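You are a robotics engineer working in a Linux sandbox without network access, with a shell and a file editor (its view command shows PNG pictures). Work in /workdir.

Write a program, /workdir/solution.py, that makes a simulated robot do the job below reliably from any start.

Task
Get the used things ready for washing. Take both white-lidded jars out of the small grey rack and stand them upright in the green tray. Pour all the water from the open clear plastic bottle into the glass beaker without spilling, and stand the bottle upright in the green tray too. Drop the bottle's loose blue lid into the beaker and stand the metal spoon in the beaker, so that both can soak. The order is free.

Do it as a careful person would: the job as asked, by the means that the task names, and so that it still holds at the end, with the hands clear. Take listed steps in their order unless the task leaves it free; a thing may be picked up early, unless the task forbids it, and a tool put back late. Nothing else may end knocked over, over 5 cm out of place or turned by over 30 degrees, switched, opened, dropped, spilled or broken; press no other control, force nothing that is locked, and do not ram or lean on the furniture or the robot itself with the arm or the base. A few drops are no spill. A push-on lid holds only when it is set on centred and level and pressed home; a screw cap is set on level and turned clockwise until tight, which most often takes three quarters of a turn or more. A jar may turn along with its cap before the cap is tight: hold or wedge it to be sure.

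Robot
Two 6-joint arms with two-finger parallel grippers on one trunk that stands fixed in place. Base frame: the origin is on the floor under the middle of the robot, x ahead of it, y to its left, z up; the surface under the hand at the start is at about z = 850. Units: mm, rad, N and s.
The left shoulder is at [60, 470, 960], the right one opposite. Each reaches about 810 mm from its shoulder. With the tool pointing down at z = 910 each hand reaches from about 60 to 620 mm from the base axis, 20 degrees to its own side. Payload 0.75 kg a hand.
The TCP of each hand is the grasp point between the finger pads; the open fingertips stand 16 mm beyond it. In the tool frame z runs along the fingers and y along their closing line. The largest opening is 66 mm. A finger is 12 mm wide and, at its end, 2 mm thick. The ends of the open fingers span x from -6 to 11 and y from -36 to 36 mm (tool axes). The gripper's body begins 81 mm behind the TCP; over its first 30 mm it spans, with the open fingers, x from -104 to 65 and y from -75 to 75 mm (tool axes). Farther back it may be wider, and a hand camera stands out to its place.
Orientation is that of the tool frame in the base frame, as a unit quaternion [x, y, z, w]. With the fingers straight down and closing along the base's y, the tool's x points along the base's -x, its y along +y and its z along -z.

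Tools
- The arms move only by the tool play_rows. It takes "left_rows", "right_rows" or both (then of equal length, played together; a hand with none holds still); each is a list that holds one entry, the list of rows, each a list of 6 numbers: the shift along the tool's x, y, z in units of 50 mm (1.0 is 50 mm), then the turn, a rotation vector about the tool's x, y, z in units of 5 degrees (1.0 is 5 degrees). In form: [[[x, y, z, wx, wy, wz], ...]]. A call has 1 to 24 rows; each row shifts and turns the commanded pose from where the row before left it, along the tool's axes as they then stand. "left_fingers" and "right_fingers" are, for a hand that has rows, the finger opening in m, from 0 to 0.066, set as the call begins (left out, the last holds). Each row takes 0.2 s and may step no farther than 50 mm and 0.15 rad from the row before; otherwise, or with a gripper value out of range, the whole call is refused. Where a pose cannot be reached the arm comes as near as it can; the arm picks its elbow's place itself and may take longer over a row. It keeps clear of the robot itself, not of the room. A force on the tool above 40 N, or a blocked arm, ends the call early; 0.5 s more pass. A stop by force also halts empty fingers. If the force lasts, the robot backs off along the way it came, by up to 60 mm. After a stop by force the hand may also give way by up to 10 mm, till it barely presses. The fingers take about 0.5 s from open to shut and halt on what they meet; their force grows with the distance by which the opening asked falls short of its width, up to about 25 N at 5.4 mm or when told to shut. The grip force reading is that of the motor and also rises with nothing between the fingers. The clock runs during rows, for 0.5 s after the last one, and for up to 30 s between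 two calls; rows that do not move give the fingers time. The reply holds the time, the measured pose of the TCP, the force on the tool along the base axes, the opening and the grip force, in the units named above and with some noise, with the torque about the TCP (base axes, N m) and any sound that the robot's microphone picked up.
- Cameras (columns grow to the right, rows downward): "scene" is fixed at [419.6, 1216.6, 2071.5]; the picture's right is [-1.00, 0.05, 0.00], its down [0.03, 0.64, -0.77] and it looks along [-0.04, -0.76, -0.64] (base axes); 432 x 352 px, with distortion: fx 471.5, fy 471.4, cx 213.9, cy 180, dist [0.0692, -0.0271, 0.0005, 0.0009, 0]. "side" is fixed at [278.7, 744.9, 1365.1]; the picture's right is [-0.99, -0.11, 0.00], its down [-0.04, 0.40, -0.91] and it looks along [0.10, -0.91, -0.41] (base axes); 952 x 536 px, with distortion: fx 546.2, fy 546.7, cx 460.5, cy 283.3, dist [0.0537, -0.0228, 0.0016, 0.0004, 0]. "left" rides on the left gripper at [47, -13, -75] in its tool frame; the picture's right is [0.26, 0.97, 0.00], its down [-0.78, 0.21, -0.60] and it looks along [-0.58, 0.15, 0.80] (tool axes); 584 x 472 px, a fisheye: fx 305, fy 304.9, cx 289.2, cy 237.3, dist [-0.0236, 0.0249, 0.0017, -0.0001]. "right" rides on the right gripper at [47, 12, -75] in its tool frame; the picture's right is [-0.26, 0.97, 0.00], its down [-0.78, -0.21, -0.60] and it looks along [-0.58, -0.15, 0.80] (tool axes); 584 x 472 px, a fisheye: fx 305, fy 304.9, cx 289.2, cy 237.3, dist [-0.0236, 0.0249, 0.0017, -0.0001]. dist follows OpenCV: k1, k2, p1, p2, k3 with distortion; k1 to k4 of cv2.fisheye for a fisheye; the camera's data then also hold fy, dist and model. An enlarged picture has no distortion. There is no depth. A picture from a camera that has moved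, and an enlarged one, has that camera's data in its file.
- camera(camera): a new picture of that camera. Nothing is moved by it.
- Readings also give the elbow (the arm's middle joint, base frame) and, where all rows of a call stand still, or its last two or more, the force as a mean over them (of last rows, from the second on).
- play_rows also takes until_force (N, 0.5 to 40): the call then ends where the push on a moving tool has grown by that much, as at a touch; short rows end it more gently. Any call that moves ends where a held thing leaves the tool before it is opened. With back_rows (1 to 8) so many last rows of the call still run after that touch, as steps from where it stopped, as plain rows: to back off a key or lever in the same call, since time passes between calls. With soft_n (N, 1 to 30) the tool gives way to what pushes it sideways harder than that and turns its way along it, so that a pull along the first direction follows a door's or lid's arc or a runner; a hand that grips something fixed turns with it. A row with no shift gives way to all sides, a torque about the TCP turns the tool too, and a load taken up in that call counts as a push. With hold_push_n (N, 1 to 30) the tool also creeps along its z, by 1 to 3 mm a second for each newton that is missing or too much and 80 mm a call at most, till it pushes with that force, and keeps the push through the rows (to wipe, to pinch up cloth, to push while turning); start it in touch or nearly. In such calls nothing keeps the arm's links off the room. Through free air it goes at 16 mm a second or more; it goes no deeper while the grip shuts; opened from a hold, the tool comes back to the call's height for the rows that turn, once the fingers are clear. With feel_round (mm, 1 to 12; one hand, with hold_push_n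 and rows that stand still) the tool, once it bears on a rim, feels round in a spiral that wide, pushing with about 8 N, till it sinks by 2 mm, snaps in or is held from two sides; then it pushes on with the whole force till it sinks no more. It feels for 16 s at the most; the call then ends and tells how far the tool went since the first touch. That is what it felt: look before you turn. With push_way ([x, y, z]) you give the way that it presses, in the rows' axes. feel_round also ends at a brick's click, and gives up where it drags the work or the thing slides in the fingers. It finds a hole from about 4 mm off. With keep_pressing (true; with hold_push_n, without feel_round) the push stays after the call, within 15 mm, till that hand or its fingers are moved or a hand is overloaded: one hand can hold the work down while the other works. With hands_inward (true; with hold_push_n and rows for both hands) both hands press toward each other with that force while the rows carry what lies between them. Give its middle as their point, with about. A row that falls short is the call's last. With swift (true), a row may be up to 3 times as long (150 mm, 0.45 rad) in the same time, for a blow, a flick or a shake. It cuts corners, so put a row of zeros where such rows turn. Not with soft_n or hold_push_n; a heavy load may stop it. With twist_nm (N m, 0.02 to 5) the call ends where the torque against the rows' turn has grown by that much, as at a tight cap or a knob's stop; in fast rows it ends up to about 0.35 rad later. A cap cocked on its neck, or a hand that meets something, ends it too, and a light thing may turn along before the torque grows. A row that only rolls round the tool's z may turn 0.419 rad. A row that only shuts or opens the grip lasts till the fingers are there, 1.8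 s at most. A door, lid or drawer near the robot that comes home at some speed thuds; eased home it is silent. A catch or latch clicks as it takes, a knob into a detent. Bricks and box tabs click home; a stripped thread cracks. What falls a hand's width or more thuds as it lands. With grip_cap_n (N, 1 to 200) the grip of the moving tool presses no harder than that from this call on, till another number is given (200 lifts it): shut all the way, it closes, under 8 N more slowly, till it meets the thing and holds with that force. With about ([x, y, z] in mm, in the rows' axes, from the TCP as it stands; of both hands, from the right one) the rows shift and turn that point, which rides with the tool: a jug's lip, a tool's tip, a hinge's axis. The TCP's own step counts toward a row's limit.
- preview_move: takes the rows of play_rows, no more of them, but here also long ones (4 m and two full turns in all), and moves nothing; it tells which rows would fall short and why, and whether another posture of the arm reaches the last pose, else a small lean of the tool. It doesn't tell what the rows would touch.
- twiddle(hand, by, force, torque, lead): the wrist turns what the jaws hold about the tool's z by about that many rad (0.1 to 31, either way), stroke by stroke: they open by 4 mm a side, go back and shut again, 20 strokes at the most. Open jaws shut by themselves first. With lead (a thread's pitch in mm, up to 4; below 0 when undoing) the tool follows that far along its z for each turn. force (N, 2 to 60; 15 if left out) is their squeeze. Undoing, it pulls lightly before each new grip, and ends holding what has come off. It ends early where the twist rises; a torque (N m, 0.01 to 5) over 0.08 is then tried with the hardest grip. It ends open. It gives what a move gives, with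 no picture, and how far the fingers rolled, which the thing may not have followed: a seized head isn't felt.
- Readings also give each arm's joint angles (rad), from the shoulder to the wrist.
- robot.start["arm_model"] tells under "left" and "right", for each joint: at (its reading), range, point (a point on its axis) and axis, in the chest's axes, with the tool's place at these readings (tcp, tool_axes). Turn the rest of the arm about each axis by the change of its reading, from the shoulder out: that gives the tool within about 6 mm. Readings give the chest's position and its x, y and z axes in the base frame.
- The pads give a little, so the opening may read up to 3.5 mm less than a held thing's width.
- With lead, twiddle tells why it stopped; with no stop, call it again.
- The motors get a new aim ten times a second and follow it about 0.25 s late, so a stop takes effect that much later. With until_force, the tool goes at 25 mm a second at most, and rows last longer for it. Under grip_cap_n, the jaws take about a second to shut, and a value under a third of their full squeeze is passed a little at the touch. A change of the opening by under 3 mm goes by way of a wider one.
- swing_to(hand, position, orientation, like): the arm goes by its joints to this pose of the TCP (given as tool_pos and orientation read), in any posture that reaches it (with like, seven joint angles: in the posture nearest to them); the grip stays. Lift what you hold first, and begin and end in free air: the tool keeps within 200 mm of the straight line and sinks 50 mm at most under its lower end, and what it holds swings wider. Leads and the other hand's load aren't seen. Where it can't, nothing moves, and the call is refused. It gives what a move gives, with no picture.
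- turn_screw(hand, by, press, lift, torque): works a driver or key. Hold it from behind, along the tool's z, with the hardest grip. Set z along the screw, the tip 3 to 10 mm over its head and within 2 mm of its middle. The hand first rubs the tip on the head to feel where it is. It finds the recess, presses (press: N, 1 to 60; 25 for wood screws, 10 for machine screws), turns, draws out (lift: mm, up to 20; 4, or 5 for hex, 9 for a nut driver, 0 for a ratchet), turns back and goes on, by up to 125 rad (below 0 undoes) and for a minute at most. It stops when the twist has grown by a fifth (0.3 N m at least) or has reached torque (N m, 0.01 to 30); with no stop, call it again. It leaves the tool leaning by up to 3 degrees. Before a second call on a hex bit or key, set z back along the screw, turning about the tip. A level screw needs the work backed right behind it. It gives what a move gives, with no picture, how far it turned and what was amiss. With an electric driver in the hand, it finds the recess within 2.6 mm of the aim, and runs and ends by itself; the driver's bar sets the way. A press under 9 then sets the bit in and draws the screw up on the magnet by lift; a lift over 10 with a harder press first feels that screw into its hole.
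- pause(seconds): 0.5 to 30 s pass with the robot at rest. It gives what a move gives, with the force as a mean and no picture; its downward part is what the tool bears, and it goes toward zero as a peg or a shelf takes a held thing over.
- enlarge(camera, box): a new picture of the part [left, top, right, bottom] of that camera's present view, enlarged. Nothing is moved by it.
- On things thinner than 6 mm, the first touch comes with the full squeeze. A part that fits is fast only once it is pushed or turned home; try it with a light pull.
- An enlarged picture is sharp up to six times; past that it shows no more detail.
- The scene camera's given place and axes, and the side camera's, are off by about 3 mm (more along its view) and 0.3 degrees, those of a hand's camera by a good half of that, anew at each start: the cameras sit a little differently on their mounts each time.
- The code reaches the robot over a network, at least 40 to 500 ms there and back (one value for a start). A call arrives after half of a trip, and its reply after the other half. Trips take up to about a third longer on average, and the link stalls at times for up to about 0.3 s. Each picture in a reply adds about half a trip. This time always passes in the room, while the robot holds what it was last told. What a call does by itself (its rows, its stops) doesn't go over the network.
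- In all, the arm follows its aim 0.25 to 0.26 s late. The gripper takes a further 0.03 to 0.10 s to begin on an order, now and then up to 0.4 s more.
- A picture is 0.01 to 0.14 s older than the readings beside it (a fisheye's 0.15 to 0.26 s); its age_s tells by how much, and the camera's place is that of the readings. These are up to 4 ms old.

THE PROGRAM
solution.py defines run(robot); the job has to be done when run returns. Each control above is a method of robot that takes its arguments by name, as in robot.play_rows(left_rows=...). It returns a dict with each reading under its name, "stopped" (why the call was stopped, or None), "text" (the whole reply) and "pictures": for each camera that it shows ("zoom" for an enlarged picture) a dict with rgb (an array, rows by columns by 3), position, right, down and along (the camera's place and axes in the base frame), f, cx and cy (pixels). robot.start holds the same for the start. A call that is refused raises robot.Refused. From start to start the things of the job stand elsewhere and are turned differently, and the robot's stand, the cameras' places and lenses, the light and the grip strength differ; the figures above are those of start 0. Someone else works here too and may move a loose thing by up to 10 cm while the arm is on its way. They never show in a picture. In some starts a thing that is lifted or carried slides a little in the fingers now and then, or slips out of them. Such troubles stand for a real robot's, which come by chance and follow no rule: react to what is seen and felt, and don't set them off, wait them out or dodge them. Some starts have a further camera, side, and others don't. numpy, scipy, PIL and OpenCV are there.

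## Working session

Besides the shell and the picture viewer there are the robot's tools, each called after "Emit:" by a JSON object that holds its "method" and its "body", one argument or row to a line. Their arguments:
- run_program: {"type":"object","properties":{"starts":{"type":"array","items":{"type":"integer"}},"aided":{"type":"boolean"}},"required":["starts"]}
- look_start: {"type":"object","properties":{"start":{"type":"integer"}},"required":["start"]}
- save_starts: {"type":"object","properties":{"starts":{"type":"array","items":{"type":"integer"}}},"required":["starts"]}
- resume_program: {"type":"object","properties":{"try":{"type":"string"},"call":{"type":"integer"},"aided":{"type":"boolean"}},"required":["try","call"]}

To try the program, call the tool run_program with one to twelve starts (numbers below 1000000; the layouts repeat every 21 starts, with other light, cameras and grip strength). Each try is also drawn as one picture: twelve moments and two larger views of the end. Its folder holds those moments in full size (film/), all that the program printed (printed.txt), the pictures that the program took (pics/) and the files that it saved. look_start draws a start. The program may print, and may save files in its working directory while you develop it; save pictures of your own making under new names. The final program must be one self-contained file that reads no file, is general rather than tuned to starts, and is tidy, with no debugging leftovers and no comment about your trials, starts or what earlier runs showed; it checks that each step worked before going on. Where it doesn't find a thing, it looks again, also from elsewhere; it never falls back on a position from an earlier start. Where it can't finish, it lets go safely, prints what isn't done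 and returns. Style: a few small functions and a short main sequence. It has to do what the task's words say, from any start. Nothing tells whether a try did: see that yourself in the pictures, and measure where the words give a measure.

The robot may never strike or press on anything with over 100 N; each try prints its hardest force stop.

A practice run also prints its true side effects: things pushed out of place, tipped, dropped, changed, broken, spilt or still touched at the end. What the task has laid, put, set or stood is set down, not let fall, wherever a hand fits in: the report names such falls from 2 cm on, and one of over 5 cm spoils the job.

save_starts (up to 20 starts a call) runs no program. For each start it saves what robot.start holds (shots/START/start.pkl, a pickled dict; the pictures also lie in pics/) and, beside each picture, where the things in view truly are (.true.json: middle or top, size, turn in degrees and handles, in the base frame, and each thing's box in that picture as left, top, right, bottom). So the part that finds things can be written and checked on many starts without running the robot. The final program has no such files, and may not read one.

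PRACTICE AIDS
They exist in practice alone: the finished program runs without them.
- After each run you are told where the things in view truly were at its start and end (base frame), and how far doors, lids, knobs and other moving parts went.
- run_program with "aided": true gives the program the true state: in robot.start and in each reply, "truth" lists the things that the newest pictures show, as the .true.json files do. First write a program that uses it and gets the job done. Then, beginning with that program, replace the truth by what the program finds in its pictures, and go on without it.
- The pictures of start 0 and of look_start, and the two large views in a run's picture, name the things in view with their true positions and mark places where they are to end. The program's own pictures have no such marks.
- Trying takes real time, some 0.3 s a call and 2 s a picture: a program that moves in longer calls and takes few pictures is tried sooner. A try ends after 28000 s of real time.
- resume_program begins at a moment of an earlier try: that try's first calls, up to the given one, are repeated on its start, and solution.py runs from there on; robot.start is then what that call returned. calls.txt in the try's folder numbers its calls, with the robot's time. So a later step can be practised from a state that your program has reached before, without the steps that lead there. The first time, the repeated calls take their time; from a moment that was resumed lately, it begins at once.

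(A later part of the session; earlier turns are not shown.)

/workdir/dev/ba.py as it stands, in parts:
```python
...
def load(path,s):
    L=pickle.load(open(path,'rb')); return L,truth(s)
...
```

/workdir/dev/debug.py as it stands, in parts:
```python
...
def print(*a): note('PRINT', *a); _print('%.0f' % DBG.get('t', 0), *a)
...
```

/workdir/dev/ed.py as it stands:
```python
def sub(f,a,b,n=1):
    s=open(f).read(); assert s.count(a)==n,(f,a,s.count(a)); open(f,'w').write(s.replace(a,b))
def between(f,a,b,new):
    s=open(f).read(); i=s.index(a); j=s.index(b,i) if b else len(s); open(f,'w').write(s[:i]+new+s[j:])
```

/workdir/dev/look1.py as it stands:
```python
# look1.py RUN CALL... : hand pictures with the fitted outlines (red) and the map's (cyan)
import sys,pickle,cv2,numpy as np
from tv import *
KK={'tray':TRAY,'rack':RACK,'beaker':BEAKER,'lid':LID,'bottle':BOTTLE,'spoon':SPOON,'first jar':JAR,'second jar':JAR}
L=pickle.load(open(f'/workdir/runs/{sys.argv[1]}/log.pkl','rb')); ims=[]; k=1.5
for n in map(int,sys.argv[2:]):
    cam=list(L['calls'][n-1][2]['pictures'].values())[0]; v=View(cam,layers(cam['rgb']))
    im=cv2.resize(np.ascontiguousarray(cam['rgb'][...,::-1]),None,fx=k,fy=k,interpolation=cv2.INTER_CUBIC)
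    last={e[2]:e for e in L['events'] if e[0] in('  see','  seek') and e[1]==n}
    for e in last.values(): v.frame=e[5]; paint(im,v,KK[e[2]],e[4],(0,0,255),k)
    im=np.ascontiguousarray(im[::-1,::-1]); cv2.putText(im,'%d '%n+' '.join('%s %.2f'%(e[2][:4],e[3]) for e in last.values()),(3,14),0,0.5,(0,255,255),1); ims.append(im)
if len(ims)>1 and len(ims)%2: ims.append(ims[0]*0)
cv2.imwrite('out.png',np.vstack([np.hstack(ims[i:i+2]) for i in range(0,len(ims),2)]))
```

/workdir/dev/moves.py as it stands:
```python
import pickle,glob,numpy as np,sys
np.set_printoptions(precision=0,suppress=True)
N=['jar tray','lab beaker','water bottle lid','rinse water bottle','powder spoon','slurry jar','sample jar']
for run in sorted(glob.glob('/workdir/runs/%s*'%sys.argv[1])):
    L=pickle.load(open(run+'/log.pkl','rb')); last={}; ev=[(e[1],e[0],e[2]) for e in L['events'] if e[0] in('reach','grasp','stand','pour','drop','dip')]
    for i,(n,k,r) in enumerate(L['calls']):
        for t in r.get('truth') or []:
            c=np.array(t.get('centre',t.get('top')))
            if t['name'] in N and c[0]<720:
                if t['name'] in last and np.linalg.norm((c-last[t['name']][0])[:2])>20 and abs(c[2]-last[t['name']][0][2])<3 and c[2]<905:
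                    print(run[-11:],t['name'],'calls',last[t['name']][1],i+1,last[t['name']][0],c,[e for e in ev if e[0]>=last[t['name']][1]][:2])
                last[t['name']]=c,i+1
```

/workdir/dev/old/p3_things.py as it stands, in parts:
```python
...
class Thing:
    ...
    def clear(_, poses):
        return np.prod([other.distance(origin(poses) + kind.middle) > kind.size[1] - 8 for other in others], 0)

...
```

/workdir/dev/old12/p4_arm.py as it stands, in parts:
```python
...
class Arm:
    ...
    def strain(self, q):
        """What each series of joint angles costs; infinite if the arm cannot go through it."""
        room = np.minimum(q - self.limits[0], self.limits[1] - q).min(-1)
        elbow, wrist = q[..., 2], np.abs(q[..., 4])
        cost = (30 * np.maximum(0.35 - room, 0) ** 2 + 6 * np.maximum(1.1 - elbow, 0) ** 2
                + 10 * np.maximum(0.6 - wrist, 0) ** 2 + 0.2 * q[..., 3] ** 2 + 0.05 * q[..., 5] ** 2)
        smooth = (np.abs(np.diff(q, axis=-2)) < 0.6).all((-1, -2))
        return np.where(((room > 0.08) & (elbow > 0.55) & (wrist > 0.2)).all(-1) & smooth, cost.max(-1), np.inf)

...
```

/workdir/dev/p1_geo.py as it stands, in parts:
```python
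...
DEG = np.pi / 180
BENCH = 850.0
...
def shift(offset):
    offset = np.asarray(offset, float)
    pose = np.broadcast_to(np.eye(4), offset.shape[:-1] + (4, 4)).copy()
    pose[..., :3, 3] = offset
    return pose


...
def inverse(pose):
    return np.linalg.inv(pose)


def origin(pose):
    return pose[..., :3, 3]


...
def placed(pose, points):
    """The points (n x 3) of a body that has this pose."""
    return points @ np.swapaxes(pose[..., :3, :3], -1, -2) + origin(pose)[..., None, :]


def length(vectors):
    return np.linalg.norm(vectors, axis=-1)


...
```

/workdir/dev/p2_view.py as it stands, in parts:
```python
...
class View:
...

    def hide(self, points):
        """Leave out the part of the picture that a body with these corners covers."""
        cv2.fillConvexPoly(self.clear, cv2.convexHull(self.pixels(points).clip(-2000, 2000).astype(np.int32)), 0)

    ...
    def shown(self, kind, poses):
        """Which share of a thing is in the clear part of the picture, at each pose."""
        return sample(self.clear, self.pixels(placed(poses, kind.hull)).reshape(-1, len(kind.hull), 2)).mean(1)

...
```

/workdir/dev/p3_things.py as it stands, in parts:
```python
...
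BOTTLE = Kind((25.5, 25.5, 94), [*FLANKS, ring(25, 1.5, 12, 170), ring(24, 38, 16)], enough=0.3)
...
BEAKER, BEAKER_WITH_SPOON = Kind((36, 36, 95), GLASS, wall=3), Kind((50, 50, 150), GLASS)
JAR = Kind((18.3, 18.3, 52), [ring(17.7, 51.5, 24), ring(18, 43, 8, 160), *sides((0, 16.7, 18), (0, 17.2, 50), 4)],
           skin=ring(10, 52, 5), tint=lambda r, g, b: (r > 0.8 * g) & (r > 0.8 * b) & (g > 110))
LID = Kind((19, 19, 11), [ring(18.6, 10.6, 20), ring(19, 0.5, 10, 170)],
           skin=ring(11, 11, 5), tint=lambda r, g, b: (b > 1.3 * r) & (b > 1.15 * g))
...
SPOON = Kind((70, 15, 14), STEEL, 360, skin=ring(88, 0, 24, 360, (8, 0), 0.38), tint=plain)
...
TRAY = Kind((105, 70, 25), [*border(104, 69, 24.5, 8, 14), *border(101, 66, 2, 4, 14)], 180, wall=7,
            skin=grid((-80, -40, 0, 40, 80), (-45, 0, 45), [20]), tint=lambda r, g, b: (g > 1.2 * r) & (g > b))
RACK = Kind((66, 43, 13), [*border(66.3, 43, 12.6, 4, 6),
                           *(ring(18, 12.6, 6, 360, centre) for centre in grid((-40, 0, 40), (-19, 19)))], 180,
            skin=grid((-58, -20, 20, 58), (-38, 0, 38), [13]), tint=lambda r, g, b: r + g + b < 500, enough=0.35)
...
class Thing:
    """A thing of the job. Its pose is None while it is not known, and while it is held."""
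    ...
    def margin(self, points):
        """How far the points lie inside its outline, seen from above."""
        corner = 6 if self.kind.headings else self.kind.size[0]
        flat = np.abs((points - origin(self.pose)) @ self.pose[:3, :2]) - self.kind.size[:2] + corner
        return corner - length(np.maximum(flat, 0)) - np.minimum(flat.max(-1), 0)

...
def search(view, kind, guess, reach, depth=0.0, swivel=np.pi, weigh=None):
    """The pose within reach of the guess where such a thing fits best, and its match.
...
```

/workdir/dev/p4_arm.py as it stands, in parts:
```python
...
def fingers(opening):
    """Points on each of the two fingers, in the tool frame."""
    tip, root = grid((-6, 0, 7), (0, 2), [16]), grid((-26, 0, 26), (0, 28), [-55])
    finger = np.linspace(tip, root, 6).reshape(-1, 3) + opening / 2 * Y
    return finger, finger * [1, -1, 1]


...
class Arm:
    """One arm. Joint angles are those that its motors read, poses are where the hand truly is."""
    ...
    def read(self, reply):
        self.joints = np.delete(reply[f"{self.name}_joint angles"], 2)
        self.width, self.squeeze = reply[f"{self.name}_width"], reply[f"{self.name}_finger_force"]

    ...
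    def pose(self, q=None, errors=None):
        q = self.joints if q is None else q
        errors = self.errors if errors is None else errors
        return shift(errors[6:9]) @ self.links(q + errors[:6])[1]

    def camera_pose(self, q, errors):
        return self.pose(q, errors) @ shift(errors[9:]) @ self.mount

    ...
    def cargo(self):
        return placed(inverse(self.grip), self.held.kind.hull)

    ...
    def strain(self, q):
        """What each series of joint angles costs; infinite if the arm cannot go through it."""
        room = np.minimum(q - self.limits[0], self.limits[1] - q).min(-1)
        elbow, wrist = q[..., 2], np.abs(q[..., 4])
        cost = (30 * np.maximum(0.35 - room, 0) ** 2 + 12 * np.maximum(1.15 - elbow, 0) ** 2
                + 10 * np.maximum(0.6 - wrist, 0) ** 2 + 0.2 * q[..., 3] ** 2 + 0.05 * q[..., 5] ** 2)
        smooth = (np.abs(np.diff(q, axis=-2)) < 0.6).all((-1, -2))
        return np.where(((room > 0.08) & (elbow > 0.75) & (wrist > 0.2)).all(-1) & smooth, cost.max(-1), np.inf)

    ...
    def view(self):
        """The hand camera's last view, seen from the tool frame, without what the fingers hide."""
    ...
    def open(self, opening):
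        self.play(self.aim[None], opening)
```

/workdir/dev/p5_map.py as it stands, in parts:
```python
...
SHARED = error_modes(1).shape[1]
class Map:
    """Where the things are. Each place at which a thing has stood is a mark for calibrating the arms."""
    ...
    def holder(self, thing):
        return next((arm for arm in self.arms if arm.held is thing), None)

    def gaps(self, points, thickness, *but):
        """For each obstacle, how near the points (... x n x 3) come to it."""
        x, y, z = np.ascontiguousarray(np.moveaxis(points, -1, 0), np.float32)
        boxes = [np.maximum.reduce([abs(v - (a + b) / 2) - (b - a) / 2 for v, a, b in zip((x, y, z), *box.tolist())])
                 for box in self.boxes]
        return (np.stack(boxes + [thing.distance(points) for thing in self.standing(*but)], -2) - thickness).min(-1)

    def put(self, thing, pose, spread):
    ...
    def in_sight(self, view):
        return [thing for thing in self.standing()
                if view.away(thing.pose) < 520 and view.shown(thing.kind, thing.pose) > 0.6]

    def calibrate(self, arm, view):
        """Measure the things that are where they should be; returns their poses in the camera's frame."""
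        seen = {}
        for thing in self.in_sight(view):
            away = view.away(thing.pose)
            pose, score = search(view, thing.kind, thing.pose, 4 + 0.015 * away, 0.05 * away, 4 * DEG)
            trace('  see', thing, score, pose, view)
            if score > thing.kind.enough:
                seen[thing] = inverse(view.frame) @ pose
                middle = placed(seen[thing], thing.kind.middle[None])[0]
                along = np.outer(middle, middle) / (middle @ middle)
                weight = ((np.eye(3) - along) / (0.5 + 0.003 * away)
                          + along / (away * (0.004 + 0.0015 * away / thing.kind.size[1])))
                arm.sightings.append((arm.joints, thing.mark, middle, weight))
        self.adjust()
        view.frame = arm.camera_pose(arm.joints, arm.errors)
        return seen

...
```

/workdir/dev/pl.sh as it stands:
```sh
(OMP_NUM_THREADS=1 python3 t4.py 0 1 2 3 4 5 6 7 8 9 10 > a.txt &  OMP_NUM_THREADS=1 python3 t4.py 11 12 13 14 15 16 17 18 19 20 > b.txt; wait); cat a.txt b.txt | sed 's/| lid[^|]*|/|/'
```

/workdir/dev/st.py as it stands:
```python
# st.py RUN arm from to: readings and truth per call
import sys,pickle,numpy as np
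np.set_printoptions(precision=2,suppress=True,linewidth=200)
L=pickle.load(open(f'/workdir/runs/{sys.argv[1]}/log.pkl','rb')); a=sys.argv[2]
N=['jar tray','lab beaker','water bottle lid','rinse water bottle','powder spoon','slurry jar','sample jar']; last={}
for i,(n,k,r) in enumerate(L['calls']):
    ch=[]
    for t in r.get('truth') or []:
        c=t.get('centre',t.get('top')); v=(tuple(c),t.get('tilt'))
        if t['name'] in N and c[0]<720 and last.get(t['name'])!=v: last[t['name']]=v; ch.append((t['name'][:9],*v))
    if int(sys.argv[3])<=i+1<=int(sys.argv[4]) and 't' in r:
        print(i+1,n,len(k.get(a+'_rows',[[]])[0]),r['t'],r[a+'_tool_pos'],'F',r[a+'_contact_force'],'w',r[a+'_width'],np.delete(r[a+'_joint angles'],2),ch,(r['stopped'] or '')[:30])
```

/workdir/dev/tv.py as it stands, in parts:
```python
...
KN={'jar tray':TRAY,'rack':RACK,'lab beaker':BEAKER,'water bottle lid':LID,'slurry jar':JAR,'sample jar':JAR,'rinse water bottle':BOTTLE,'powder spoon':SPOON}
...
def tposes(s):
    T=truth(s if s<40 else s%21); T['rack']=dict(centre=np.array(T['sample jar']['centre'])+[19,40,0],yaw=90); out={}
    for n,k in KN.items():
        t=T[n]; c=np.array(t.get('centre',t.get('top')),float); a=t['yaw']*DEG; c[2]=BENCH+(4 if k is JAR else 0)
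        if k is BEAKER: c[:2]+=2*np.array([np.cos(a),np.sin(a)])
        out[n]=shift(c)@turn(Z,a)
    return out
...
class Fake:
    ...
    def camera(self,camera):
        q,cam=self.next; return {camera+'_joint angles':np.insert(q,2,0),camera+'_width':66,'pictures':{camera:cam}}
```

```bash
cd /workdir/dev; python3 st.py 014_start54 right 176 183 | cut -c1-200; awk '$1>190 && $1<223' ../runs/014_start57/trace.txt | cut -c1-120; python3 look1.py 014_start57 $(awk '$1>200 && $1<223 && $2=="look" {print $5}' ../runs/014_start57/trace.txt)
```

```text
176 play_rows 4 374.0 [321.1, -405.4, 958.0] F [-11.6, -4.4, -4.0] w 65.9 [ 0.42 -0.31  2.27 -0.28  1.09  1.13] [] 
177 play_rows 10 376.8 [311.1, -398.6, 869.6] F [-1.6, 4.5, 25.1] w 36.7 [ 0.46 -0.14  2.45 -0.35  0.76  1.26] [] 
178 play_rows 1 377.7 [311.1, -398.7, 869.6] F [-3.4, 4.1, 18.7] w 36.7 [ 0.46 -0.14  2.45 -0.35  0.76  1.26] [] 
179 pause 0 379.0 [311.0, -398.7, 869.6] F [-1.5, 2.7, 18.8] w 36.4 [ 0.46 -0.14  2.45 -0.35  0.76  1.26] [] 
181 play_rows 1 380.5 [309.2, -400.6, 870.1] F [-6.0, -5.4, -0.6] w 20.9 [ 0.45 -0.15  2.46 -0.35  0.77  1.26] [('powder sp', (326.0, -417.0, 857.0), 5)] stopped in row 1 (right hand):
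182 play_rows 1 381.8 [309.7, -400.6, 870.4] F [-5.9, -4.5, 0.4] w 65.9 [ 0.46 -0.15  2.46 -0.35  0.77  1.26] [] 
183 play_rows 9 384.4 [320.5, -407.0, 959.7] F [1.2, 1.6, -10.5] w 65.9 [ 0.42 -0.32  2.27 -0.28  1.09  1.11] [] 
196.5 look left call 74 [ 341.3  244.9 1039.7] held None
197.9   see tray 0.72 d444 lat 3.1 dep -9.1 
197.9   see rack 0.34 d313 lat 3.4 dep 17.5 
197.9   see lid 0.83 d293 lat 0.5 dep -1.9 
197.9   see bottle 0.42 d450 lat 1.5 dep -19.1 
197.9   see first jar 0.51 d280 lat 2.3 dep -10.7 
197.9   see second jar 0.70 d272 lat 2.1 dep -9.5 
197.9   see tray 0.73 d447 lat 0.5 dep -1.5 
197.9   see rack 0.35 d313 lat 2.6 dep 20.3 
197.9   see lid 0.82 d293 lat 0.3 dep 1.1 
197.9   see bottle 0.42 d450 lat 2.1 dep -14.5 
197.9   see first jar 0.51 d281 lat 1.0 dep -6.6 
197.9   see second jar 0.70 d272 lat 0.7 dep -7.4 
197.9   errors [ 0.6  0.  -0.  -2.1 -0.4  1.8] [ 4.9 -9.2  0.  -0.6  0.   0.1]
203.4 look left call 77 [298.9 119.8 990.9] held None
204.8   see tray 0.46 d443 lat 1.2 dep 0.2 
204.8   see rack 0.55 d296 lat 0.7 dep 1.1 
204.8   see beaker 0.49 d288 lat 0.4 dep -0.9 
204.8   see lid 0.85 d214 lat 1.0 dep 2.3 
204.8   see bottle 0.33 d427 lat 3.3 dep -9.6 
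204.8   see first jar 0.42 d263 lat 10.6 dep -3.1 
204.8   see second jar 0.52 d293 lat 1.8 dep -4.1 
204.8   see spoon 0.60 d351 lat 1.7 dep 6.9 
204.8   see tray 0.47 d432 lat 3.5 dep -11.5 
204.8   see rack 0.55 d295 lat 0.9 dep -0.8 
204.8   see beaker 0.49 d288 lat 0.6 dep -1.3 
204.8   see lid 0.86 d214 lat 0.2 dep 1.9 
204.8   see bottle 0.33 d427 lat 2.8 dep -10.4 
204.8   see first jar 0.43 d267 lat 10.1 dep -0.2 
204.8   see second jar 0.52 d291 lat 1.2 dep -6.0 
204.8   see spoon 0.60 d352 lat 0.9 dep 8.1 
204.8   errors [ 0.7 -0.  -0.  -2.1 -0.5  2.1] [ 4.2 -8.8  0.  -0.8 -0.2  0.3]
204.8 plan first jar left cost 2.9 pitch 52 h 46 flip 1
209.5 look left call 80 [336.5 187.9 965. ] held None
211.0   see rack 0.46 d231 lat 2.2 dep -0.8 
211.0   see first jar 0.51 d206 lat 10.5 dep 8.3 
211.0   see second jar 0.49 d225 lat 0.7 dep -3.0 
211.0   errors [ 0.6 -0.  -0.  -2.  -0.6  1.9] [ 3.8 -8.8 -0.1 -0.7  0.   0.3]
211.0 plan first jar left cost 3.1 pitch 52 h 46 flip 1
211.0 plan first jar left cost 3.1 pitch 52 h 46 flip 1
215.0 look left call 83 [351.4 169.9 969.1] held None
216.6   see rack 0.45 d234 lat 1.6 dep -0.0 
216.6   see beaker 0.47 d216 lat 1.3 dep -6.6 
216.6   see first jar 0.40 d214 lat 6.8 dep 11.4 
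216.6   see second jar 0.30 d249 lat 2.7 dep 7.4 
216.6   seek second jar 0.29 d244 lat 2.3 dep 3.1 [408.  271.7 852. ]
216.6   errors [ 0.5  0.  -0.  -2.  -0.7  1.8] [ 3.7 -8.9 -0.1 -0.6  0.2  0.4]
222.3 reach first jar call 85 at [395.2 185.3 900. ] miss [-1.4  0.6 -2.6] rot 0.5 w 61.0 F [0.2, -1.8, 5.6] q [ 1.   0.
```

View /workdir/dev/out.png

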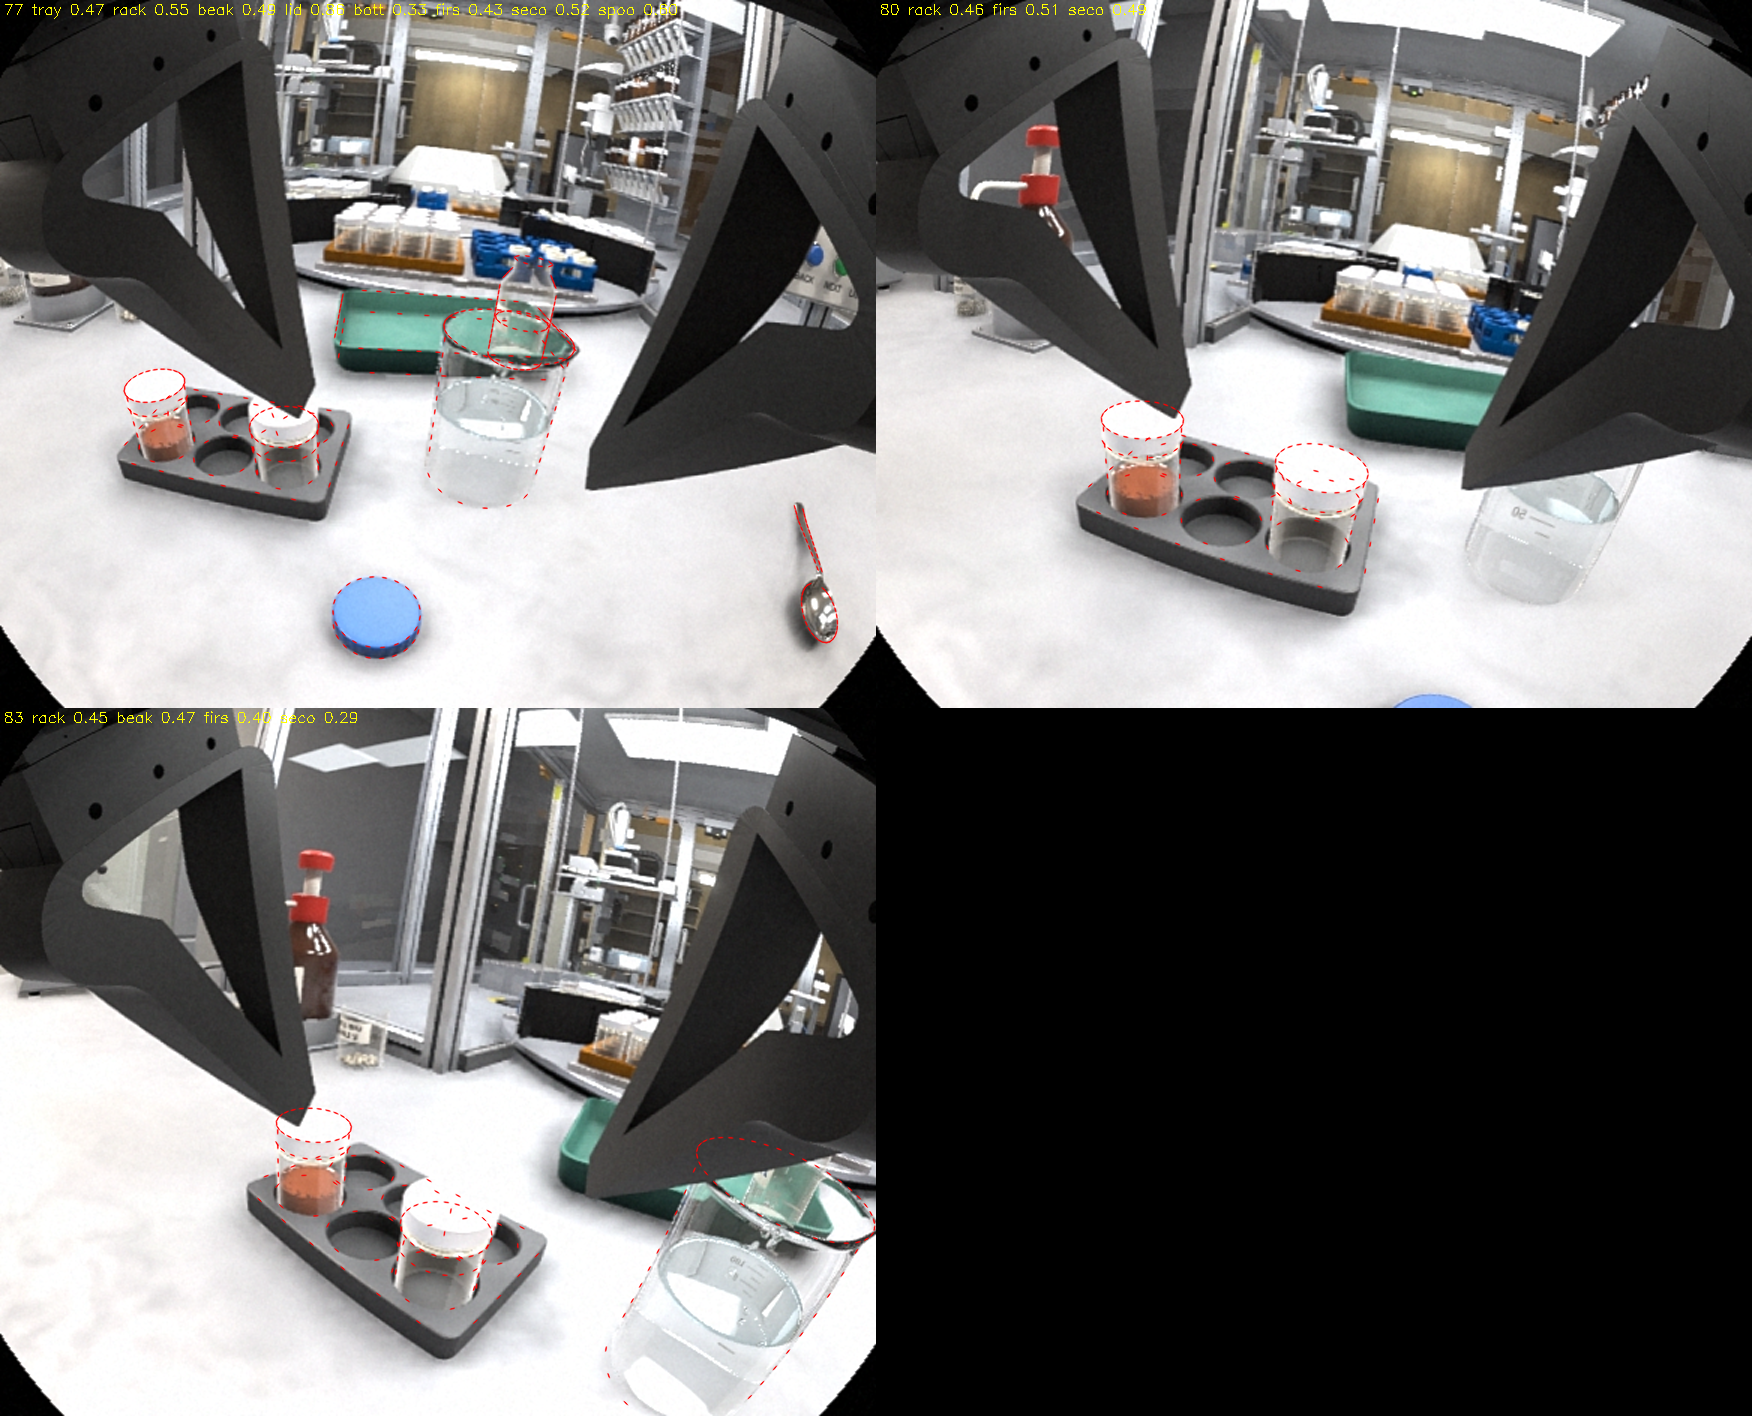

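```bash
cd /workdir/dev; cat > t14.py <<'EOF'
# close hand looks: misfit rates with and without a prior; collects the cases
from tv import *
class R: pass
TN = {'tray': 'jar tray', 'beaker': 'lab beaker', 'lid': 'water bottle lid', 'bottle': 'rinse water bottle', 'spoon': 'powder spoon'}
KK={'tray':TRAY,'rack':RACK,'beaker':BEAKER,'lid':LID,'bottle':BOTTLE,'spoon':SPOON,'first jar':JAR,'second jar':JAR}
cases=[]
for run in sorted(glob.glob('/workdir/runs/01[234]*')):
    if run.endswith('013_start44'): continue
    L=pickle.load(open(run+'/log.pkl','rb')); R.start=L['start']; cnt={'left':0,'right':0}
    tr={}; truths=[]
    for c in [(0,0,L['start'])]+L['calls']:
        for t in c[2].get('truth') or []:
            p=np.array(t.get('centre',t.get('top')))
            if p[0]<720 and t['name'] in [*TN.values(),'slurry jar','sample jar']: tr[t['name']]=p
        truths.append(dict(tr))
    looks=[e for e in L['events'] if e[0]=='look']
    offs=[truths[e[1]][TN[n]][:2]-origin(e[4][n])[:2] for e in looks[2:] for n in TN if e[4][n] is not None and TN[n] in truths[e[1]]]
    off=np.median(offs,0); poured=[e[1] for e in L['events'] if e[0]=='pour'][0]
    for e in looks:
        cnt[e[2]]+=1
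        if cnt[e[2]]<2: continue
        for n in ('first jar','second jar','bottle','lid','beaker'):
            P=e[4][n]
            if P is None or length(origin(P-e[3]))>300: continue
            cands=[truths[e[1]][k] for k in ([TN[n]] if n in TN else ['slurry jar','sample jar'])]
            c=min(cands,key=lambda c:length(c[:2]-origin(P)[:2]))
            if length(c[:2]-off-origin(P)[:2])>25: continue
            T=shift([*(c[:2]-off),P[2,3]])
            cam=list(L['calls'][e[1]-1][2]['pictures'].values())[0]
            kind=('EMPTY_BOTTLE' if e[1]>poured else 'BOTTLE') if n=='bottle' else n.split()[-1].upper()
            cases.append(dict(run=run[-11:],call=e[1],kind=kind,T=T,cam=cam,frame=e[3],arm=e[2],reading={k:v for k,v in L['calls'][e[1]-2][2].items() if k!='pictures'},held=e[5],grip=e[6],start={k:(v if k!='pictures' else {n:{a:b for a,b in p.items() if a!='rgb'} for n,p in v.items()}) for k,v in L['start'].items()}))
pickle.dump(cases,open('cases.pkl','wb')); print(len(cases))
EOF
python3 t14.py; cat > t15.py <<'EOF'
from tv import *
import tv
class R: pass
cases=pickle.load(open('cases.pkl','rb'))[int(sys.argv[1])::2]; rng=np.random.default_rng(0); out=[]
for c in cases:
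    R.start=c['start']; arm=Arm(R,c['arm']); arm.read(c['reading']); arm.camera=c['cam']
    if c['held']: arm.held=Thing('',{'bottle':BOTTLE,'lid':LID,'spoon':SPOON}.get(c['held'],JAR)); arm.grip=c['grip']
    v=arm.view(); v.frame=c['frame']; K=getattr(tv,c['kind']); T=c['T']
    if v.shown(K,T)<0.6: continue
    away=v.away(T); sight=origin(T-v.frame)/away; row=[c['kind'],c['run'],c['call']]
    for moved in (1.5,7):
        a=rng.uniform(0,7); G=shift([moved*np.cos(a),moved*np.sin(a),0])@T
        for s in (0,22,15):
            w=(lambda p: 1/(1+(length(np.cross(origin(p-G),sight))/s)**2)) if s else None
            P,sc=search(v,K,G,4+0.015*away,0.05*away,4*DEG,w); row.append((length(np.cross(origin(P-T),sight)),sc>K.enough))
    out.append(row)
pickle.dump(out,open('/tmp/o%s.pkl'%sys.argv[1],'wb'))
EOF
(OMP_NUM_THREADS=1 python3 t15.py 0 & OMP_NUM_THREADS=1 python3 t15.py 1; wait); python3 - <<'EOF'
import pickle,numpy as np
o=pickle.load(open('/tmp/o0.pkl','rb'))+pickle.load(open('/tmp/o1.pkl','rb'))
for k in sorted({r[0] for r in o}):
    a=np.array([r[3:] for r in o if r[0]==k],float); print(k,len(a),'unseen',(a[...,1]==0).sum(0),'bad>5',((a[...,0]>5)&(a[...,1]>0)).sum(0),'med',np.median(a[...,0],0).round(1))
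print([(r[0],r[1],r[2],round(r[3][0]),round(r[5][0])) for r in o if r[3][0]>5 and r[3][1]])
EOF
```

```text
1835
BEAKER 97 unseen [5 6 6 6 6 8] bad>5 [1 0 0 0 0 0] med [1.8 1.7 1.6 1.7 1.6 1.7]
BOTTLE 39 unseen [0 0 0 1 1 1] bad>5 [0 0 0 0 0 0] med [1.1 1.1 1.  1.1 1.1 1.1]
EMPTY_BOTTLE 127 unseen [6 6 6 7 7 7] bad>5 [1 0 0 1 0 0] med [1.8 1.7 1.7 1.8 1.7 1.7]
JAR 348 unseen [17 17 17 16 17 17] bad>5 [1 0 0 1 1 1] med [1.  1.  1.  1.1 1.  1. ]
LID 131 unseen [0 0 0 0 0 0] bad>5 [0 0 0 0 0 0] med [0.8 0.8 0.8 0.7 0.7 0.8]
[('BEAKER', '012_start40', 134, 5, 2), ('JAR', '014_start50', 68, 10, 5), ('EMPTY_BOTTLE', '014_start50', 126, 6, 3)]
```

```bash
cd /workdir/dev; python3 - <<'EOF'
from ed import *
sub('p4_arm.py','''        cost = (30 * np.maximum(0.35 - room, 0) ** 2 + 12 * np.maximum(1.15 - elbow, 0) ** 2
                + 10 * np.maximum(0.6 - wrist, 0) ** 2 + 0.2 * q[..., 3] ** 2 + 0.05 * q[..., 5] ** 2)''',
'''        cost = (30 * np.maximum(0.35 - room, 0) ** 2 + 40 * np.maximum(1.2 - elbow, 0) ** 3.5
                + 10 * np.maximum(0.6 - wrist, 0) ** 2 + 0.2 * q[..., 3] ** 2 + 0.05 * q[..., 5] ** 2)'''.replace('40 * np.maximum(1.2 - elbow, 0) ** 3.5','35 * np.maximum(1.2 - elbow, 0) ** 3'))
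sub('p4_arm.py','(elbow > 0.75)','(elbow > 0.55)')
sub('p5_map.py','''            pose, score = search(view, thing.kind, thing.pose, 4 + 0.015 * away, 0.05 * away, 4 * DEG)
''','''            pose, score = search(view, thing.kind, thing.pose, 4 + 0.015 * away, 0.05 * away, 4 * DEG,
                                 lambda poses: 1 / (1 + (view.aside(poses, thing.pose) / 20) ** 2))
''')
sub('p2_view.py','''    def hide(self''','''    def aside(self, poses, pose):
        """How far the poses are from the line of sight to the pose."""
        return length(np.cross(origin(poses - pose), origin(pose - self.frame))) / self.away(pose)

    def hide(self''')
EOF
cat t4.py; sh pl.sh | cut -c1-150
```

```text
# offline planning check on all layouts, with true places
import tv; from tv import *
NM=dict(zip(KN,['tray','rack','beaker','lid','first jar','second jar','bottle','spoon']))
def world_of(s):
    W=Map(Fake(s)); T=tposes(s)
    for n,t in zip(KN,[next(x for x in W.things if x.name==NM[n]) for n in KN]): W.put(t,T[n] if t.kind.headings else shift(origin(T[n])),1)
    for a in W.arms:
        side=np.sign(a.shoulder[1]); a.joints=a.solve(shift(a.shoulder + [15, side * 340, 190]) @ attitude(side * np.pi / 2, np.pi / 2),1)
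    return W
def desc(W,m,op,ign):
    if m.cost==np.inf: return 'INF'
    q=m.path(); g=W.gaps(*m.arm.body(q,op),*ign).min(0); names=['bench','stand','panel','sw','cell','cellR','cellL','cruc','mixer','disp']+[t.name for t in W.standing(*ign)]
    i=1+np.argmin(g[1:]); return '%.0f%s %s%.0f'%(m.cost,'' if m.flip>0 else 'F',names[i][:4],g[i])
if __name__=='__main__':
  for s in map(int,sys.argv[1:]):
    W=world_of(s); t0=time.time(); out=['%d'%s]
    for th,later in [(W.bottle,lambda a,g:plan_pour(W,a,g).cost+min(plan_tray(W,a,g,W.bottle,spot).cost,12))]+[(j,lambda a,g,j=j:min(plan_tray(W,a,g,j,spot).cost,12)) for j in W.jars]+[(W.lid,lambda a,g:plan_drop(W,a,g).cost),(W.spoon,lambda a,g:plan_dip(W,a,g).cost)]:
        if th.kind in (BOTTLE,JAR): spot=allot(W,th)
        try: m,g=plan_pick(W,th,later)
        except Failed as e: out.append(str(e)); continue
        a=m.arm; o='%s %s p%.0f [%s]'%(th.name[:3],a.name[0],np.arcsin(-g[2,2])/DEG,desc(W,m,66,[th])); th.pose=None
        if th is W.bottle: o+=' pour[%s]'%desc(W,plan_pour(W,a,g),51,[])
        if th is W.lid: o+=' [%s]'%desc(W,plan_drop(W,a,g),52,[])
        elif th is W.spoon: o+=' [%s]'%desc(W,plan_dip(W,a,g),24,[])
        else:
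            m=plan_tray(W,a,g,th,spot); o+=' [%s]'%desc(W,m,2*th.kind.size[1]+16,[])
            th.done=True
            if m.cost<np.inf: W.put(th,shift(origin(m.poses[2]@inverse(g))+4*Z),1); o+=str(placed(inverse(W.tray.pose),origin(th.pose)[None])[0,:2].astype(int))
        out.append(o)
    print(' | '.join(out),'%.0fs'%(time.time()-t0),flush=True)
0 | bot r p20 [1F spoo60] pour[2 beak14] [2 tray19][58  0] | fir l p40 [1 rack21] [2 tray17][-32  30] | sec l p52 [1 rack20] [1 tray25][-32 -30] | spo
1 | bot r p40 [1 sw24] pour[2 beak18] [1 beak25][29  0] | fir l p40 [1 rack21] [2 beak18][-65   0] | sec l p80 [1 rack20] [INF] | spo r p56 [5 cruc31]
2 | bot r p25 [1 beak57] pour[2 beak15] [INF] | fir l p52 [1 rack20] [1 beak33][32  0] | sec l p66 [1 rack20] [1 firs21][-32 -30] | spo r p78 [5 stan6
3 | bot r p20 [1F pane37] pour[2 beak14] [6 tray16][-58  23] | fir l p52 [1 rack20] [3 tray11][ 65 -30] | sec l p66 [1 rack20] [1 tray20][32 30] | spo
4 | bot r p40 [1 beak45] pour[2 beak18] [2 tray16][58  0] | fir l p40 [1 rack21] [2 tray15][-32  30] | sec l p52 [1 rack20] [1 tray23][-32 -30] | spo 
5 | bot r p20 [2F pane21] pour[2 beak14] [6 tray19][58 11] | fir l p40 [1 rack21] [2 bott16][-32  30] | sec l p52 [1 rack20] [1 tray20][  0 -30] | spo
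6 | bot r p40 [1 cell37] pour[2 beak18] [2 tray20][58  0] | fir l p40 [1 rack21] [3 tray11][-65  30] | sec l p40 [1 rack21] [1 tray22][-32 -30] | spo 
7 | bot r p40 [1 beak26] pour[2 beak18] [2 tray19][58  0] | fir l p40 [1 rack21] [2 tray15][-32  30] | sec r p52 [1 rack20] [1 tray24][-32 -30] | spo 
8 | bot r p20 [1 beak25] pour[2 beak14] [2 tray16][-58  23] | fir l p40 [1 rack21] [2 tray16][ 32 -30] | sec l p52 [1 rack20] [1 bott22][32 30] | spo 
9 | bot l p20 [1 beak24] pour[3 beak14] [3 tray15][58 23] | fir l p66 [1 rack20] [1 tray23][  0 -30] | sec l p66 [1 rack20] [1 tray24][-65   0] | spo 
10 | bot r p40 [1 beak32] pour[2 beak18] [1 tray21][58  0] | fir l p52 [1 rack20] [3 tray11][-65  30] | sec l p52 [1 rack20] [1 tray23][-32 -30] | spo
11 | bot r p20 [1F pane24] pour[3 beak14] [2F tray15][58 23] | fir r p40 [5 seco7] [2 bott15][-32  30] | sec r p66 [1 rack20] [0 bott24][  0 -30] | sp
12 | bot r p40 [1 pane26] pour[2 beak18] [INF] | fir l p52 [1 rack20] [1 tray29][32  0] | sec l p66 [1 rack20] [1 firs29][-32   0] | spo r p78 [5 stan
13 | bot r p40 [1 pane25] pour[2 beak18] [2 tray14][-58   0] | fir l p40 [1 rack21] [1 tray21][32  0] | sec l p80 [1 rack20] [INF] | spo r p56 [5 stan
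14 | bot r p20 [1F spoo21] pour[2 beak14] [4 tray16][-58  23] | fir l p40 [1 rack21] [3 tray17][ 32 -30] | sec l p52 [1 rack20] [1 tray21][32 30] | sp
15 | bot r p20 [1 beak33] pour[3 beak13] [5 tray18][ 58 -23] | fir l p52 [1 rack20] [2 tray12][-65  30] | sec l p52 [1 rack20] [1 tray19][-32 -30] | s
16 | bot r p20 [1 cruc31] pour[3 beak14] [2 tray17][ 58 -23] | fir l p40 [1 rack21] [2 tray14][-32  30] | sec l p52 [1 rack20] [2 tray22][-32 -30] | s
17 | bot r p20 [1 pane32] pour[3 beak14] [3 tray18][-29  23] | fir l p40 [1 rack21] [3 tray12][ 65 -30] | sec r p40 [1 rack21] [4 tray12][65 30] | spo
18 | bot r p20 [1 pane38] pour[2 beak14] [3 tray17][ 58 -23] | fir l p40 [1 rack21] [2 tray15][-32  30] | sec l p52 [1 rack20] [2 tray18][-32 -30] | s
19 | bot r p40 [1 tray26] pour[2 beak18] [1 tray24][-29   0] | fir l p40 [1 rack21] [1 tray20][65  0] | sec l p80 [1 rack20] [INF] | spo r p45 [5 cruc
20 | bot r p40 [1 tray36] pour[2 beak18] [2 tray17][ 0 23] | fir l p40 [1 rack21] [2 tray19][-65   0] | sec r p40 [1 rack21] [2 tray18][65  0] | spo r
```

```bash
cd /workdir/dev; cat tv.py | head -40; for p in 011 012 013 014; do python3 moves.py $p; done 2>&1 | cut -c1-150 | head -40
```

```text
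import sys,time,pickle,glob; from truth import *; from sheet import sheet
exec(''.join(open(f).read() for f in sorted(glob.glob('/workdir/dev/p[0-9]_*.py'))))
np.set_printoptions(suppress=True,linewidth=200,precision=1)
KN={'jar tray':TRAY,'rack':RACK,'lab beaker':BEAKER,'water bottle lid':LID,'slurry jar':JAR,'sample jar':JAR,'rinse water bottle':BOTTLE,'powder spoon':SPOON}
def trace(*a): pass
def tposes(s):
    T=truth(s if s<40 else s%21); T['rack']=dict(centre=np.array(T['sample jar']['centre'])+[19,40,0],yaw=90); out={}
    for n,k in KN.items():
        t=T[n]; c=np.array(t.get('centre',t.get('top')),float); a=t['yaw']*DEG; c[2]=BENCH+(4 if k is JAR else 0)
        if k is BEAKER: c[:2]+=2*np.array([np.cos(a),np.sin(a)])
        out[n]=shift(c)@turn(Z,a)
    return out
def paint(im,view,kind,pose,col,k=1):
    for a,b in zip(*[view.pixels(placed(view.facing(kind,pose),p)) for p in kind.outline]):
        d=(b-a)/(length(b-a)+1e-9)*1.5; cv2.line(im,tuple(((a-d+.5)*k*16-8).clip(-99999,99999).astype(int).tolist()),tuple(((a+d+.5)*k*16-8).clip(-99999,99999).astype(int).tolist()),col,1,cv2.LINE_AA,4)
def edgeim(v):
    e=v.edges@[1,1j]; return cv2.cvtColor(np.dstack([(np.angle(e)%(2*np.pi))*90/np.pi,np.full(e.shape,200),np.abs(e).clip(0,1)*255]).astype(np.uint8),cv2.COLOR_HSV2RGB)
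class Fake:
    def __init__(self,s): self.start=start(s if s<40 else s%21); self.next=None
    def camera(self,camera):
        q,cam=self.next; return {camera+'_joint angles':np.insert(q,2,0),camera+'_width':66,'pictures':{camera:cam}}
011_start14 rinse water bottle calls 212 213 [ 378. -423.  876.] [ 398. -407.  875.] [(221, 'reach', 'spoon'), (223, 'grasp', 'spoon')]
011_start14 rinse water bottle calls 220 221 [ 399. -407.  875.] [ 426. -402.  876.] [(221, 'reach', 'spoon'), (223, 'grasp', 'spoon')]
011_start14 rinse water bottle calls 224 225 [ 426. -402.  876.] [ 420. -434.  876.] []
011_start20 powder spoon calls 162 163 [ 435. -227.  857.] [ 438. -141.  857.] [(163, 'reach', 'spoon'), (165, 'grasp', 'spoon')]
011_start22 powder spoon calls 206 207 [ 384. -237.  857.] [ 398. -148.  857.] [(207, 'reach', 'spoon'), (209, 'grasp', 'spoon')]
013_start30 powder spoon calls 155 156 [ 358. -301.  857.] [ 306. -378.  857.] [(156, 'reach', 'spoon'), (159, 'grasp', 'spoon')]
013_start47 powder spoon calls 157 158 [ 399. -274.  857.] [ 445. -236.  857.] [(158, 'reach', 'spoon'), (161, 'grasp', 'spoon')]
014_start56 powder spoon calls 152 153 [ 381. -378.  857.] [ 311. -447.  857.] [(153, 'reach', 'spoon'), (156, 'grasp', 'spoon')]
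```

```bash
cd /workdir/dev; cat > stress.py <<'EOF'
# the whole job on a fake robot with perfect sight: finds planning dead ends.  stress.py first last [wild]
import tv; from tv import *
import io,contextlib,traceback
NM=dict(zip(['tray','rack','beaker','lid','first jar','second jar','bottle','spoon'],KN))
S={}
class Robot(Fake):
    class Refused(Exception): pass
    def pause(self,**k): pass
tv.FRICTION*=0
def play(self,aims,opening=None):
    S['rows']+=len(aims)+3; self.joints=self.aim=aims[-1]; S['elbow']=min(S['elbow'],aims[:,2].min())
    if opening is not None:
        self.width,self.squeeze=opening,0
        if opening==0:
            for n,P in S['true'].items():
                if n not in('tray','rack','beaker') and P is not None and length((origin(self.pose())-placed(P,np.array([[-22.*(n=='spoon'),0,0]]))[0])[:2])<16:
                    self.width,self.squeeze=(6 if n=='spoon' else 2*S['things'][n].kind.size[1]-2),20; S['held'][self.name]=(n,inverse(self.pose())@P); S['true'][n]=None; break
        elif self.name in S['held']:
            n,rel=S['held'].pop(self.name); P=self.pose()@rel
            if n in('lid','spoon'): S['in'].append(n)
            else: S['true'][n]=shift([*origin(P)[:2],BENCH+4*(Thing('',TRAY,S['true']['tray']).margin(origin(P))>0)])
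    return None
def swing(self,q): self.joints=self.aim=q
def view(self):
    if 'view' not in self.__dict__ or True:
        v=copy.copy(S['v'][self.name]); v.clear=v.clear.copy(); v.frame=self.mount
        for finger in fingers(self.width-3): v.hide(np.vstack([finger+X,finger[-6:]*[1,1.2,1.45]]))
        if self.held: v.hide(self.cargo())
    return v
import copy
_view=Arm.view
def noisy(P): return shift([*S['rng'].normal(0,1,2),0])@P
def look(self,arm):
    S['rows']+=8; v=self.view=arm.view(); v.frame=arm.camera_pose(arm.joints,arm.errors); seen=[]
    for t in self.in_sight(v):
        P=S['true'][t.name]
        if P is not None and v.shown(t.kind,P)>0.6:
            seen.append(t); arm.sightings.append((arm.joints,))
            if length(origin(P-t.pose))>5: self.put(t,noisy(P),4)
    return seen
def seek(self,t,view,centre,reach,spread):
    P=S['true'][t.name]
    if P is not None: self.put(t,noisy(P),1)
    return P is not None
def survey(self):
    S['rows']+=40
    for t in self.things:
        if t.pose is None and not t.done and not self.holder(t): seek(self,t,0,0,0,0)
def disturb(n):
    W=S['world']; t=S['things'][n]
    for _ in range(50):
        a=S['rng'].uniform(0,7); P=shift(S['rng'].uniform(50,100)*np.array([np.cos(a),np.sin(a),0]))@S['true'][n]; pts=placed(P,t.kind.hull)
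        others=[Thing('',S['things'][m].kind,Q) for m,Q in S['true'].items() if Q is not None and m!=n]
        if min(o.margin(pts).max()*-1 for o in others)>15 and W.gaps(pts+10*Z,0)[1:10].min()>15 and pts[:,0].min()>235 and min(Thing('',t.kind,P).margin(origin(o.pose))*-1 for o in others)>15:
            S['true'][n]=P; S['log'].append('moved %s to %s'%(n,origin(P)[:2].round())); return
def trace(tag,*a):
    if tag=='world':
        W=S['world']=a[0]; S['things']={t.name:t for t in W.things}; u=S['rng'].normal(size=SHARED)
        for arm in W.arms: arm.errors=arm.modes@u; S['v'][arm.name]=_view(arm)
        for arm in W.arms:
            v=S['v'][arm.name]; v.clear[:]=1; r,c=np.indices(v.clear.shape[:2]); v.clear[np.hypot(c-arm.camera['cx'],r-arm.camera['cy'])>1.04*arm.camera['f']]=0
        off=shift([*W.arms[0].modes[6:8,-2:]@u[-2:],0]); S['true']={n:off@P for n,P in S['true'].items()}
    if tag=='plan':
        if S['log'][-1:]!=['%s:%s'%(a[0].name[:3],a[2].arm.name[0])]: S['log'].append('%s:%s'%(a[0].name[:3],a[2].arm.name[0]))
    if tag=='tray': S['log'].append('t%.0f'%a[0])
    if tag=='reach' and S['move']==a[0].name: disturb(S['move']); S['move']=None
    if tag=='grasp' and S['move'] in('tray','beaker') and S['rng'].random()<0.5 and a[0].name=='bottle': disturb(S['move']); S['move']=None
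tv.trace=trace; Arm.play=play; Arm.swing=swing; Arm.view=view; Map.look=look; Map.seek=seek; Map.survey=survey
Map.glance=lambda self,t: np.nan if S['true'][t.name] is None else length(origin(S['true'][t.name]-t.pose))
tv.between_fingers=lambda arm,t: length(origin(S['true'][t.name]-t.pose))<10
tv.water_risen=tv.lid_afloat=lambda *a: True
tv.handle_on_rim=lambda v,b: len(v)>1
def one(seed,wild):
    s=seed%21; rng=np.random.default_rng(seed); T=tposes(s)
    S.update(rng=rng,true={n:T[m] for n,m in NM.items()},held={},v={},log=[],rows=0,elbow=9,move=rng.choice(['bottle','lid','tray','beaker']) if wild else rng.choice(['spoon','-'])); S['in']=[]
    f=io.StringIO(); t0=time.time()
    with contextlib.redirect_stdout(f):
        try: tv.run(Robot(s))
        except Exception: print(traceback.format_exc())
    tray=Thing('',TRAY,S['true']['tray']); ok=len(S['in'])==2 and all(S['true'][n] is not None and tray.margin(origin(S['true'][n]))>20 for n in('bottle','first jar','second jar'))
    tr=[l for l in f.getvalue().split('\n') if l and 'missed' not in l]
    print(seed,'L%d'%s,'ok' if ok else 'FAIL',' '.join(S['log']),'elbow %.2f'%S['elbow'],'%.0fs'%(time.time()-t0),'; '.join(dict.fromkeys(tr))[:600],flush=True)
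if __name__=='__main__':
    for seed in range(int(sys.argv[1]),int(sys.argv[2])): one(seed,len(sys.argv)>3)
EOF
cat > stress.sh <<'EOF'
m=$(( ($1+$2)/2 )); (OMP_NUM_THREADS=1 python3 stress.py $1 $m $3 > a.txt & OMP_NUM_THREADS=1 python3 stress.py $m $2 $3 > b.txt; wait); cat a.txt b.txt > stress.txt; echo "ok $(grep -c ' ok ' stress.txt) fail $(grep -c FAIL stress.txt)"; grep -e FAIL -e Trouble stress.txt | cut -c1-330
EOF
time sh stress.sh 0 21; cut -c1-150 stress.txt
```

```text
ok 19 fail 2
1 L1 FAIL bot:r t1 fir:l t2 sec:l tinf sec:l tinf sec:l tinf sec:l tinf sec:l tinf sec:l tinf sec:l tinf sec:l tinf sec:l tinf sec:l tinf sec:l tinf sec:l tinf lid:l spo:r moved spoon to [ 438. -268.] spo:r elbow 0.73 22s Trouble: no arm gets the second jar to the tray; Not done: stand the second jar in the tray
13 L13 FAIL bot:r t2 fir:l t1 sec:l tinf sec:l tinf sec:l tinf sec:l tinf sec:l tinf sec:l tinf sec:l tinf sec:l tinf sec:l tinf sec:l tinf sec:l tinf sec:l tinf lid:l spo:r elbow 0.74 22s Trouble: no arm gets the second jar to the tray; Not done: stand the second jar in the tray
0 L0 ok bot:r t4 fir:l t1 sec:l t0 lid:l spo:r elbow 0.87 13s 
1 L1 FAIL bot:r t1 fir:l t2 sec:l tinf sec:l tinf sec:l tinf sec:l tinf sec:l tinf sec:l tinf sec:l tinf sec:l tinf sec:l tinf sec:l tinf sec:l tinf s
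2 L2 ok bot:l t3 fir:l t1 sec:l t1 lid:l spo:r elbow 0.64 13s 
3 L3 ok bot:r t7 fir:l t3 sec:l t1 lid:l spo:r elbow 0.64 14s 
4 L4 ok bot:r t2 fir:l t2 sec:l t1 lid:l spo:r elbow 0.92 13s 
5 L5 ok bot:r t7 fir:l t1 sec:l t1 lid:r spo:r elbow 0.70 13s 
6 L6 ok bot:r t1 fir:l t3 sec:l t0 lid:l spo:r moved spoon to [ 377. -232.] spo:r elbow 0.78 13s 
7 L7 ok bot:r t2 fir:l t2 sec:r t2 lid:r spo:r elbow 0.92 13s 
8 L8 ok bot:r t2 fir:l t2 sec:l t1 lid:l spo:r elbow 0.65 13s 
9 L9 ok bot:l t2 fir:l t0 sec:l t0 lid:l spo:r moved spoon to [ 437. -244.] spo:r elbow 0.78 15s 
10 L10 ok bot:r t1 fir:l t2 sec:l t0 lid:r spo:r elbow 0.89 14s 
11 L11 ok bot:r t1 fir:r t3 sec:r t1 lid:r spo:r moved spoon to [ 318. -473.] spo:r elbow 0.89 15s 
12 L12 ok bot:r tinf bot:l t1 fir:l t2 sec:l t1 lid:r spo:r elbow 0.94 18s 
13 L13 FAIL bot:r t2 fir:l t1 sec:l tinf sec:l tinf sec:l tinf sec:l tinf sec:l tinf sec:l tinf sec:l tinf sec:l tinf sec:l tinf sec:l tinf sec:l tinf
14 L14 ok bot:r t4 fir:l t3 sec:l t1 lid:l spo:r moved spoon to [ 453. -417.] spo:r elbow 0.78 13s 
15 L15 ok bot:r t4 fir:l t2 sec:l t1 lid:l spo:r elbow 0.89 13s 
16 L16 ok bot:r t3 fir:l t2 sec:l t2 lid:l spo:r elbow 0.80 13s 
17 L17 ok bot:r t2 fir:l t4 sec:l tinf sec:l tinf sec:l t41 lid:r spo:r elbow 0.69 13s 
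18 L18 ok bot:r t2 fir:l t2 sec:l t2 lid:l spo:r elbow 0.74 13s 
19 L19 ok bot:r t1 fir:l t1 sec:l tinf sec:l tinf sec:r t42 lid:r spo:r elbow 0.60 14s 
20 L20 ok bot:r t1 fir:l t3 sec:l t2 lid:r spo:r elbow 0.95 15s 
real	2m43.044s
user	4m56.954s
sys	0m7.264s
```

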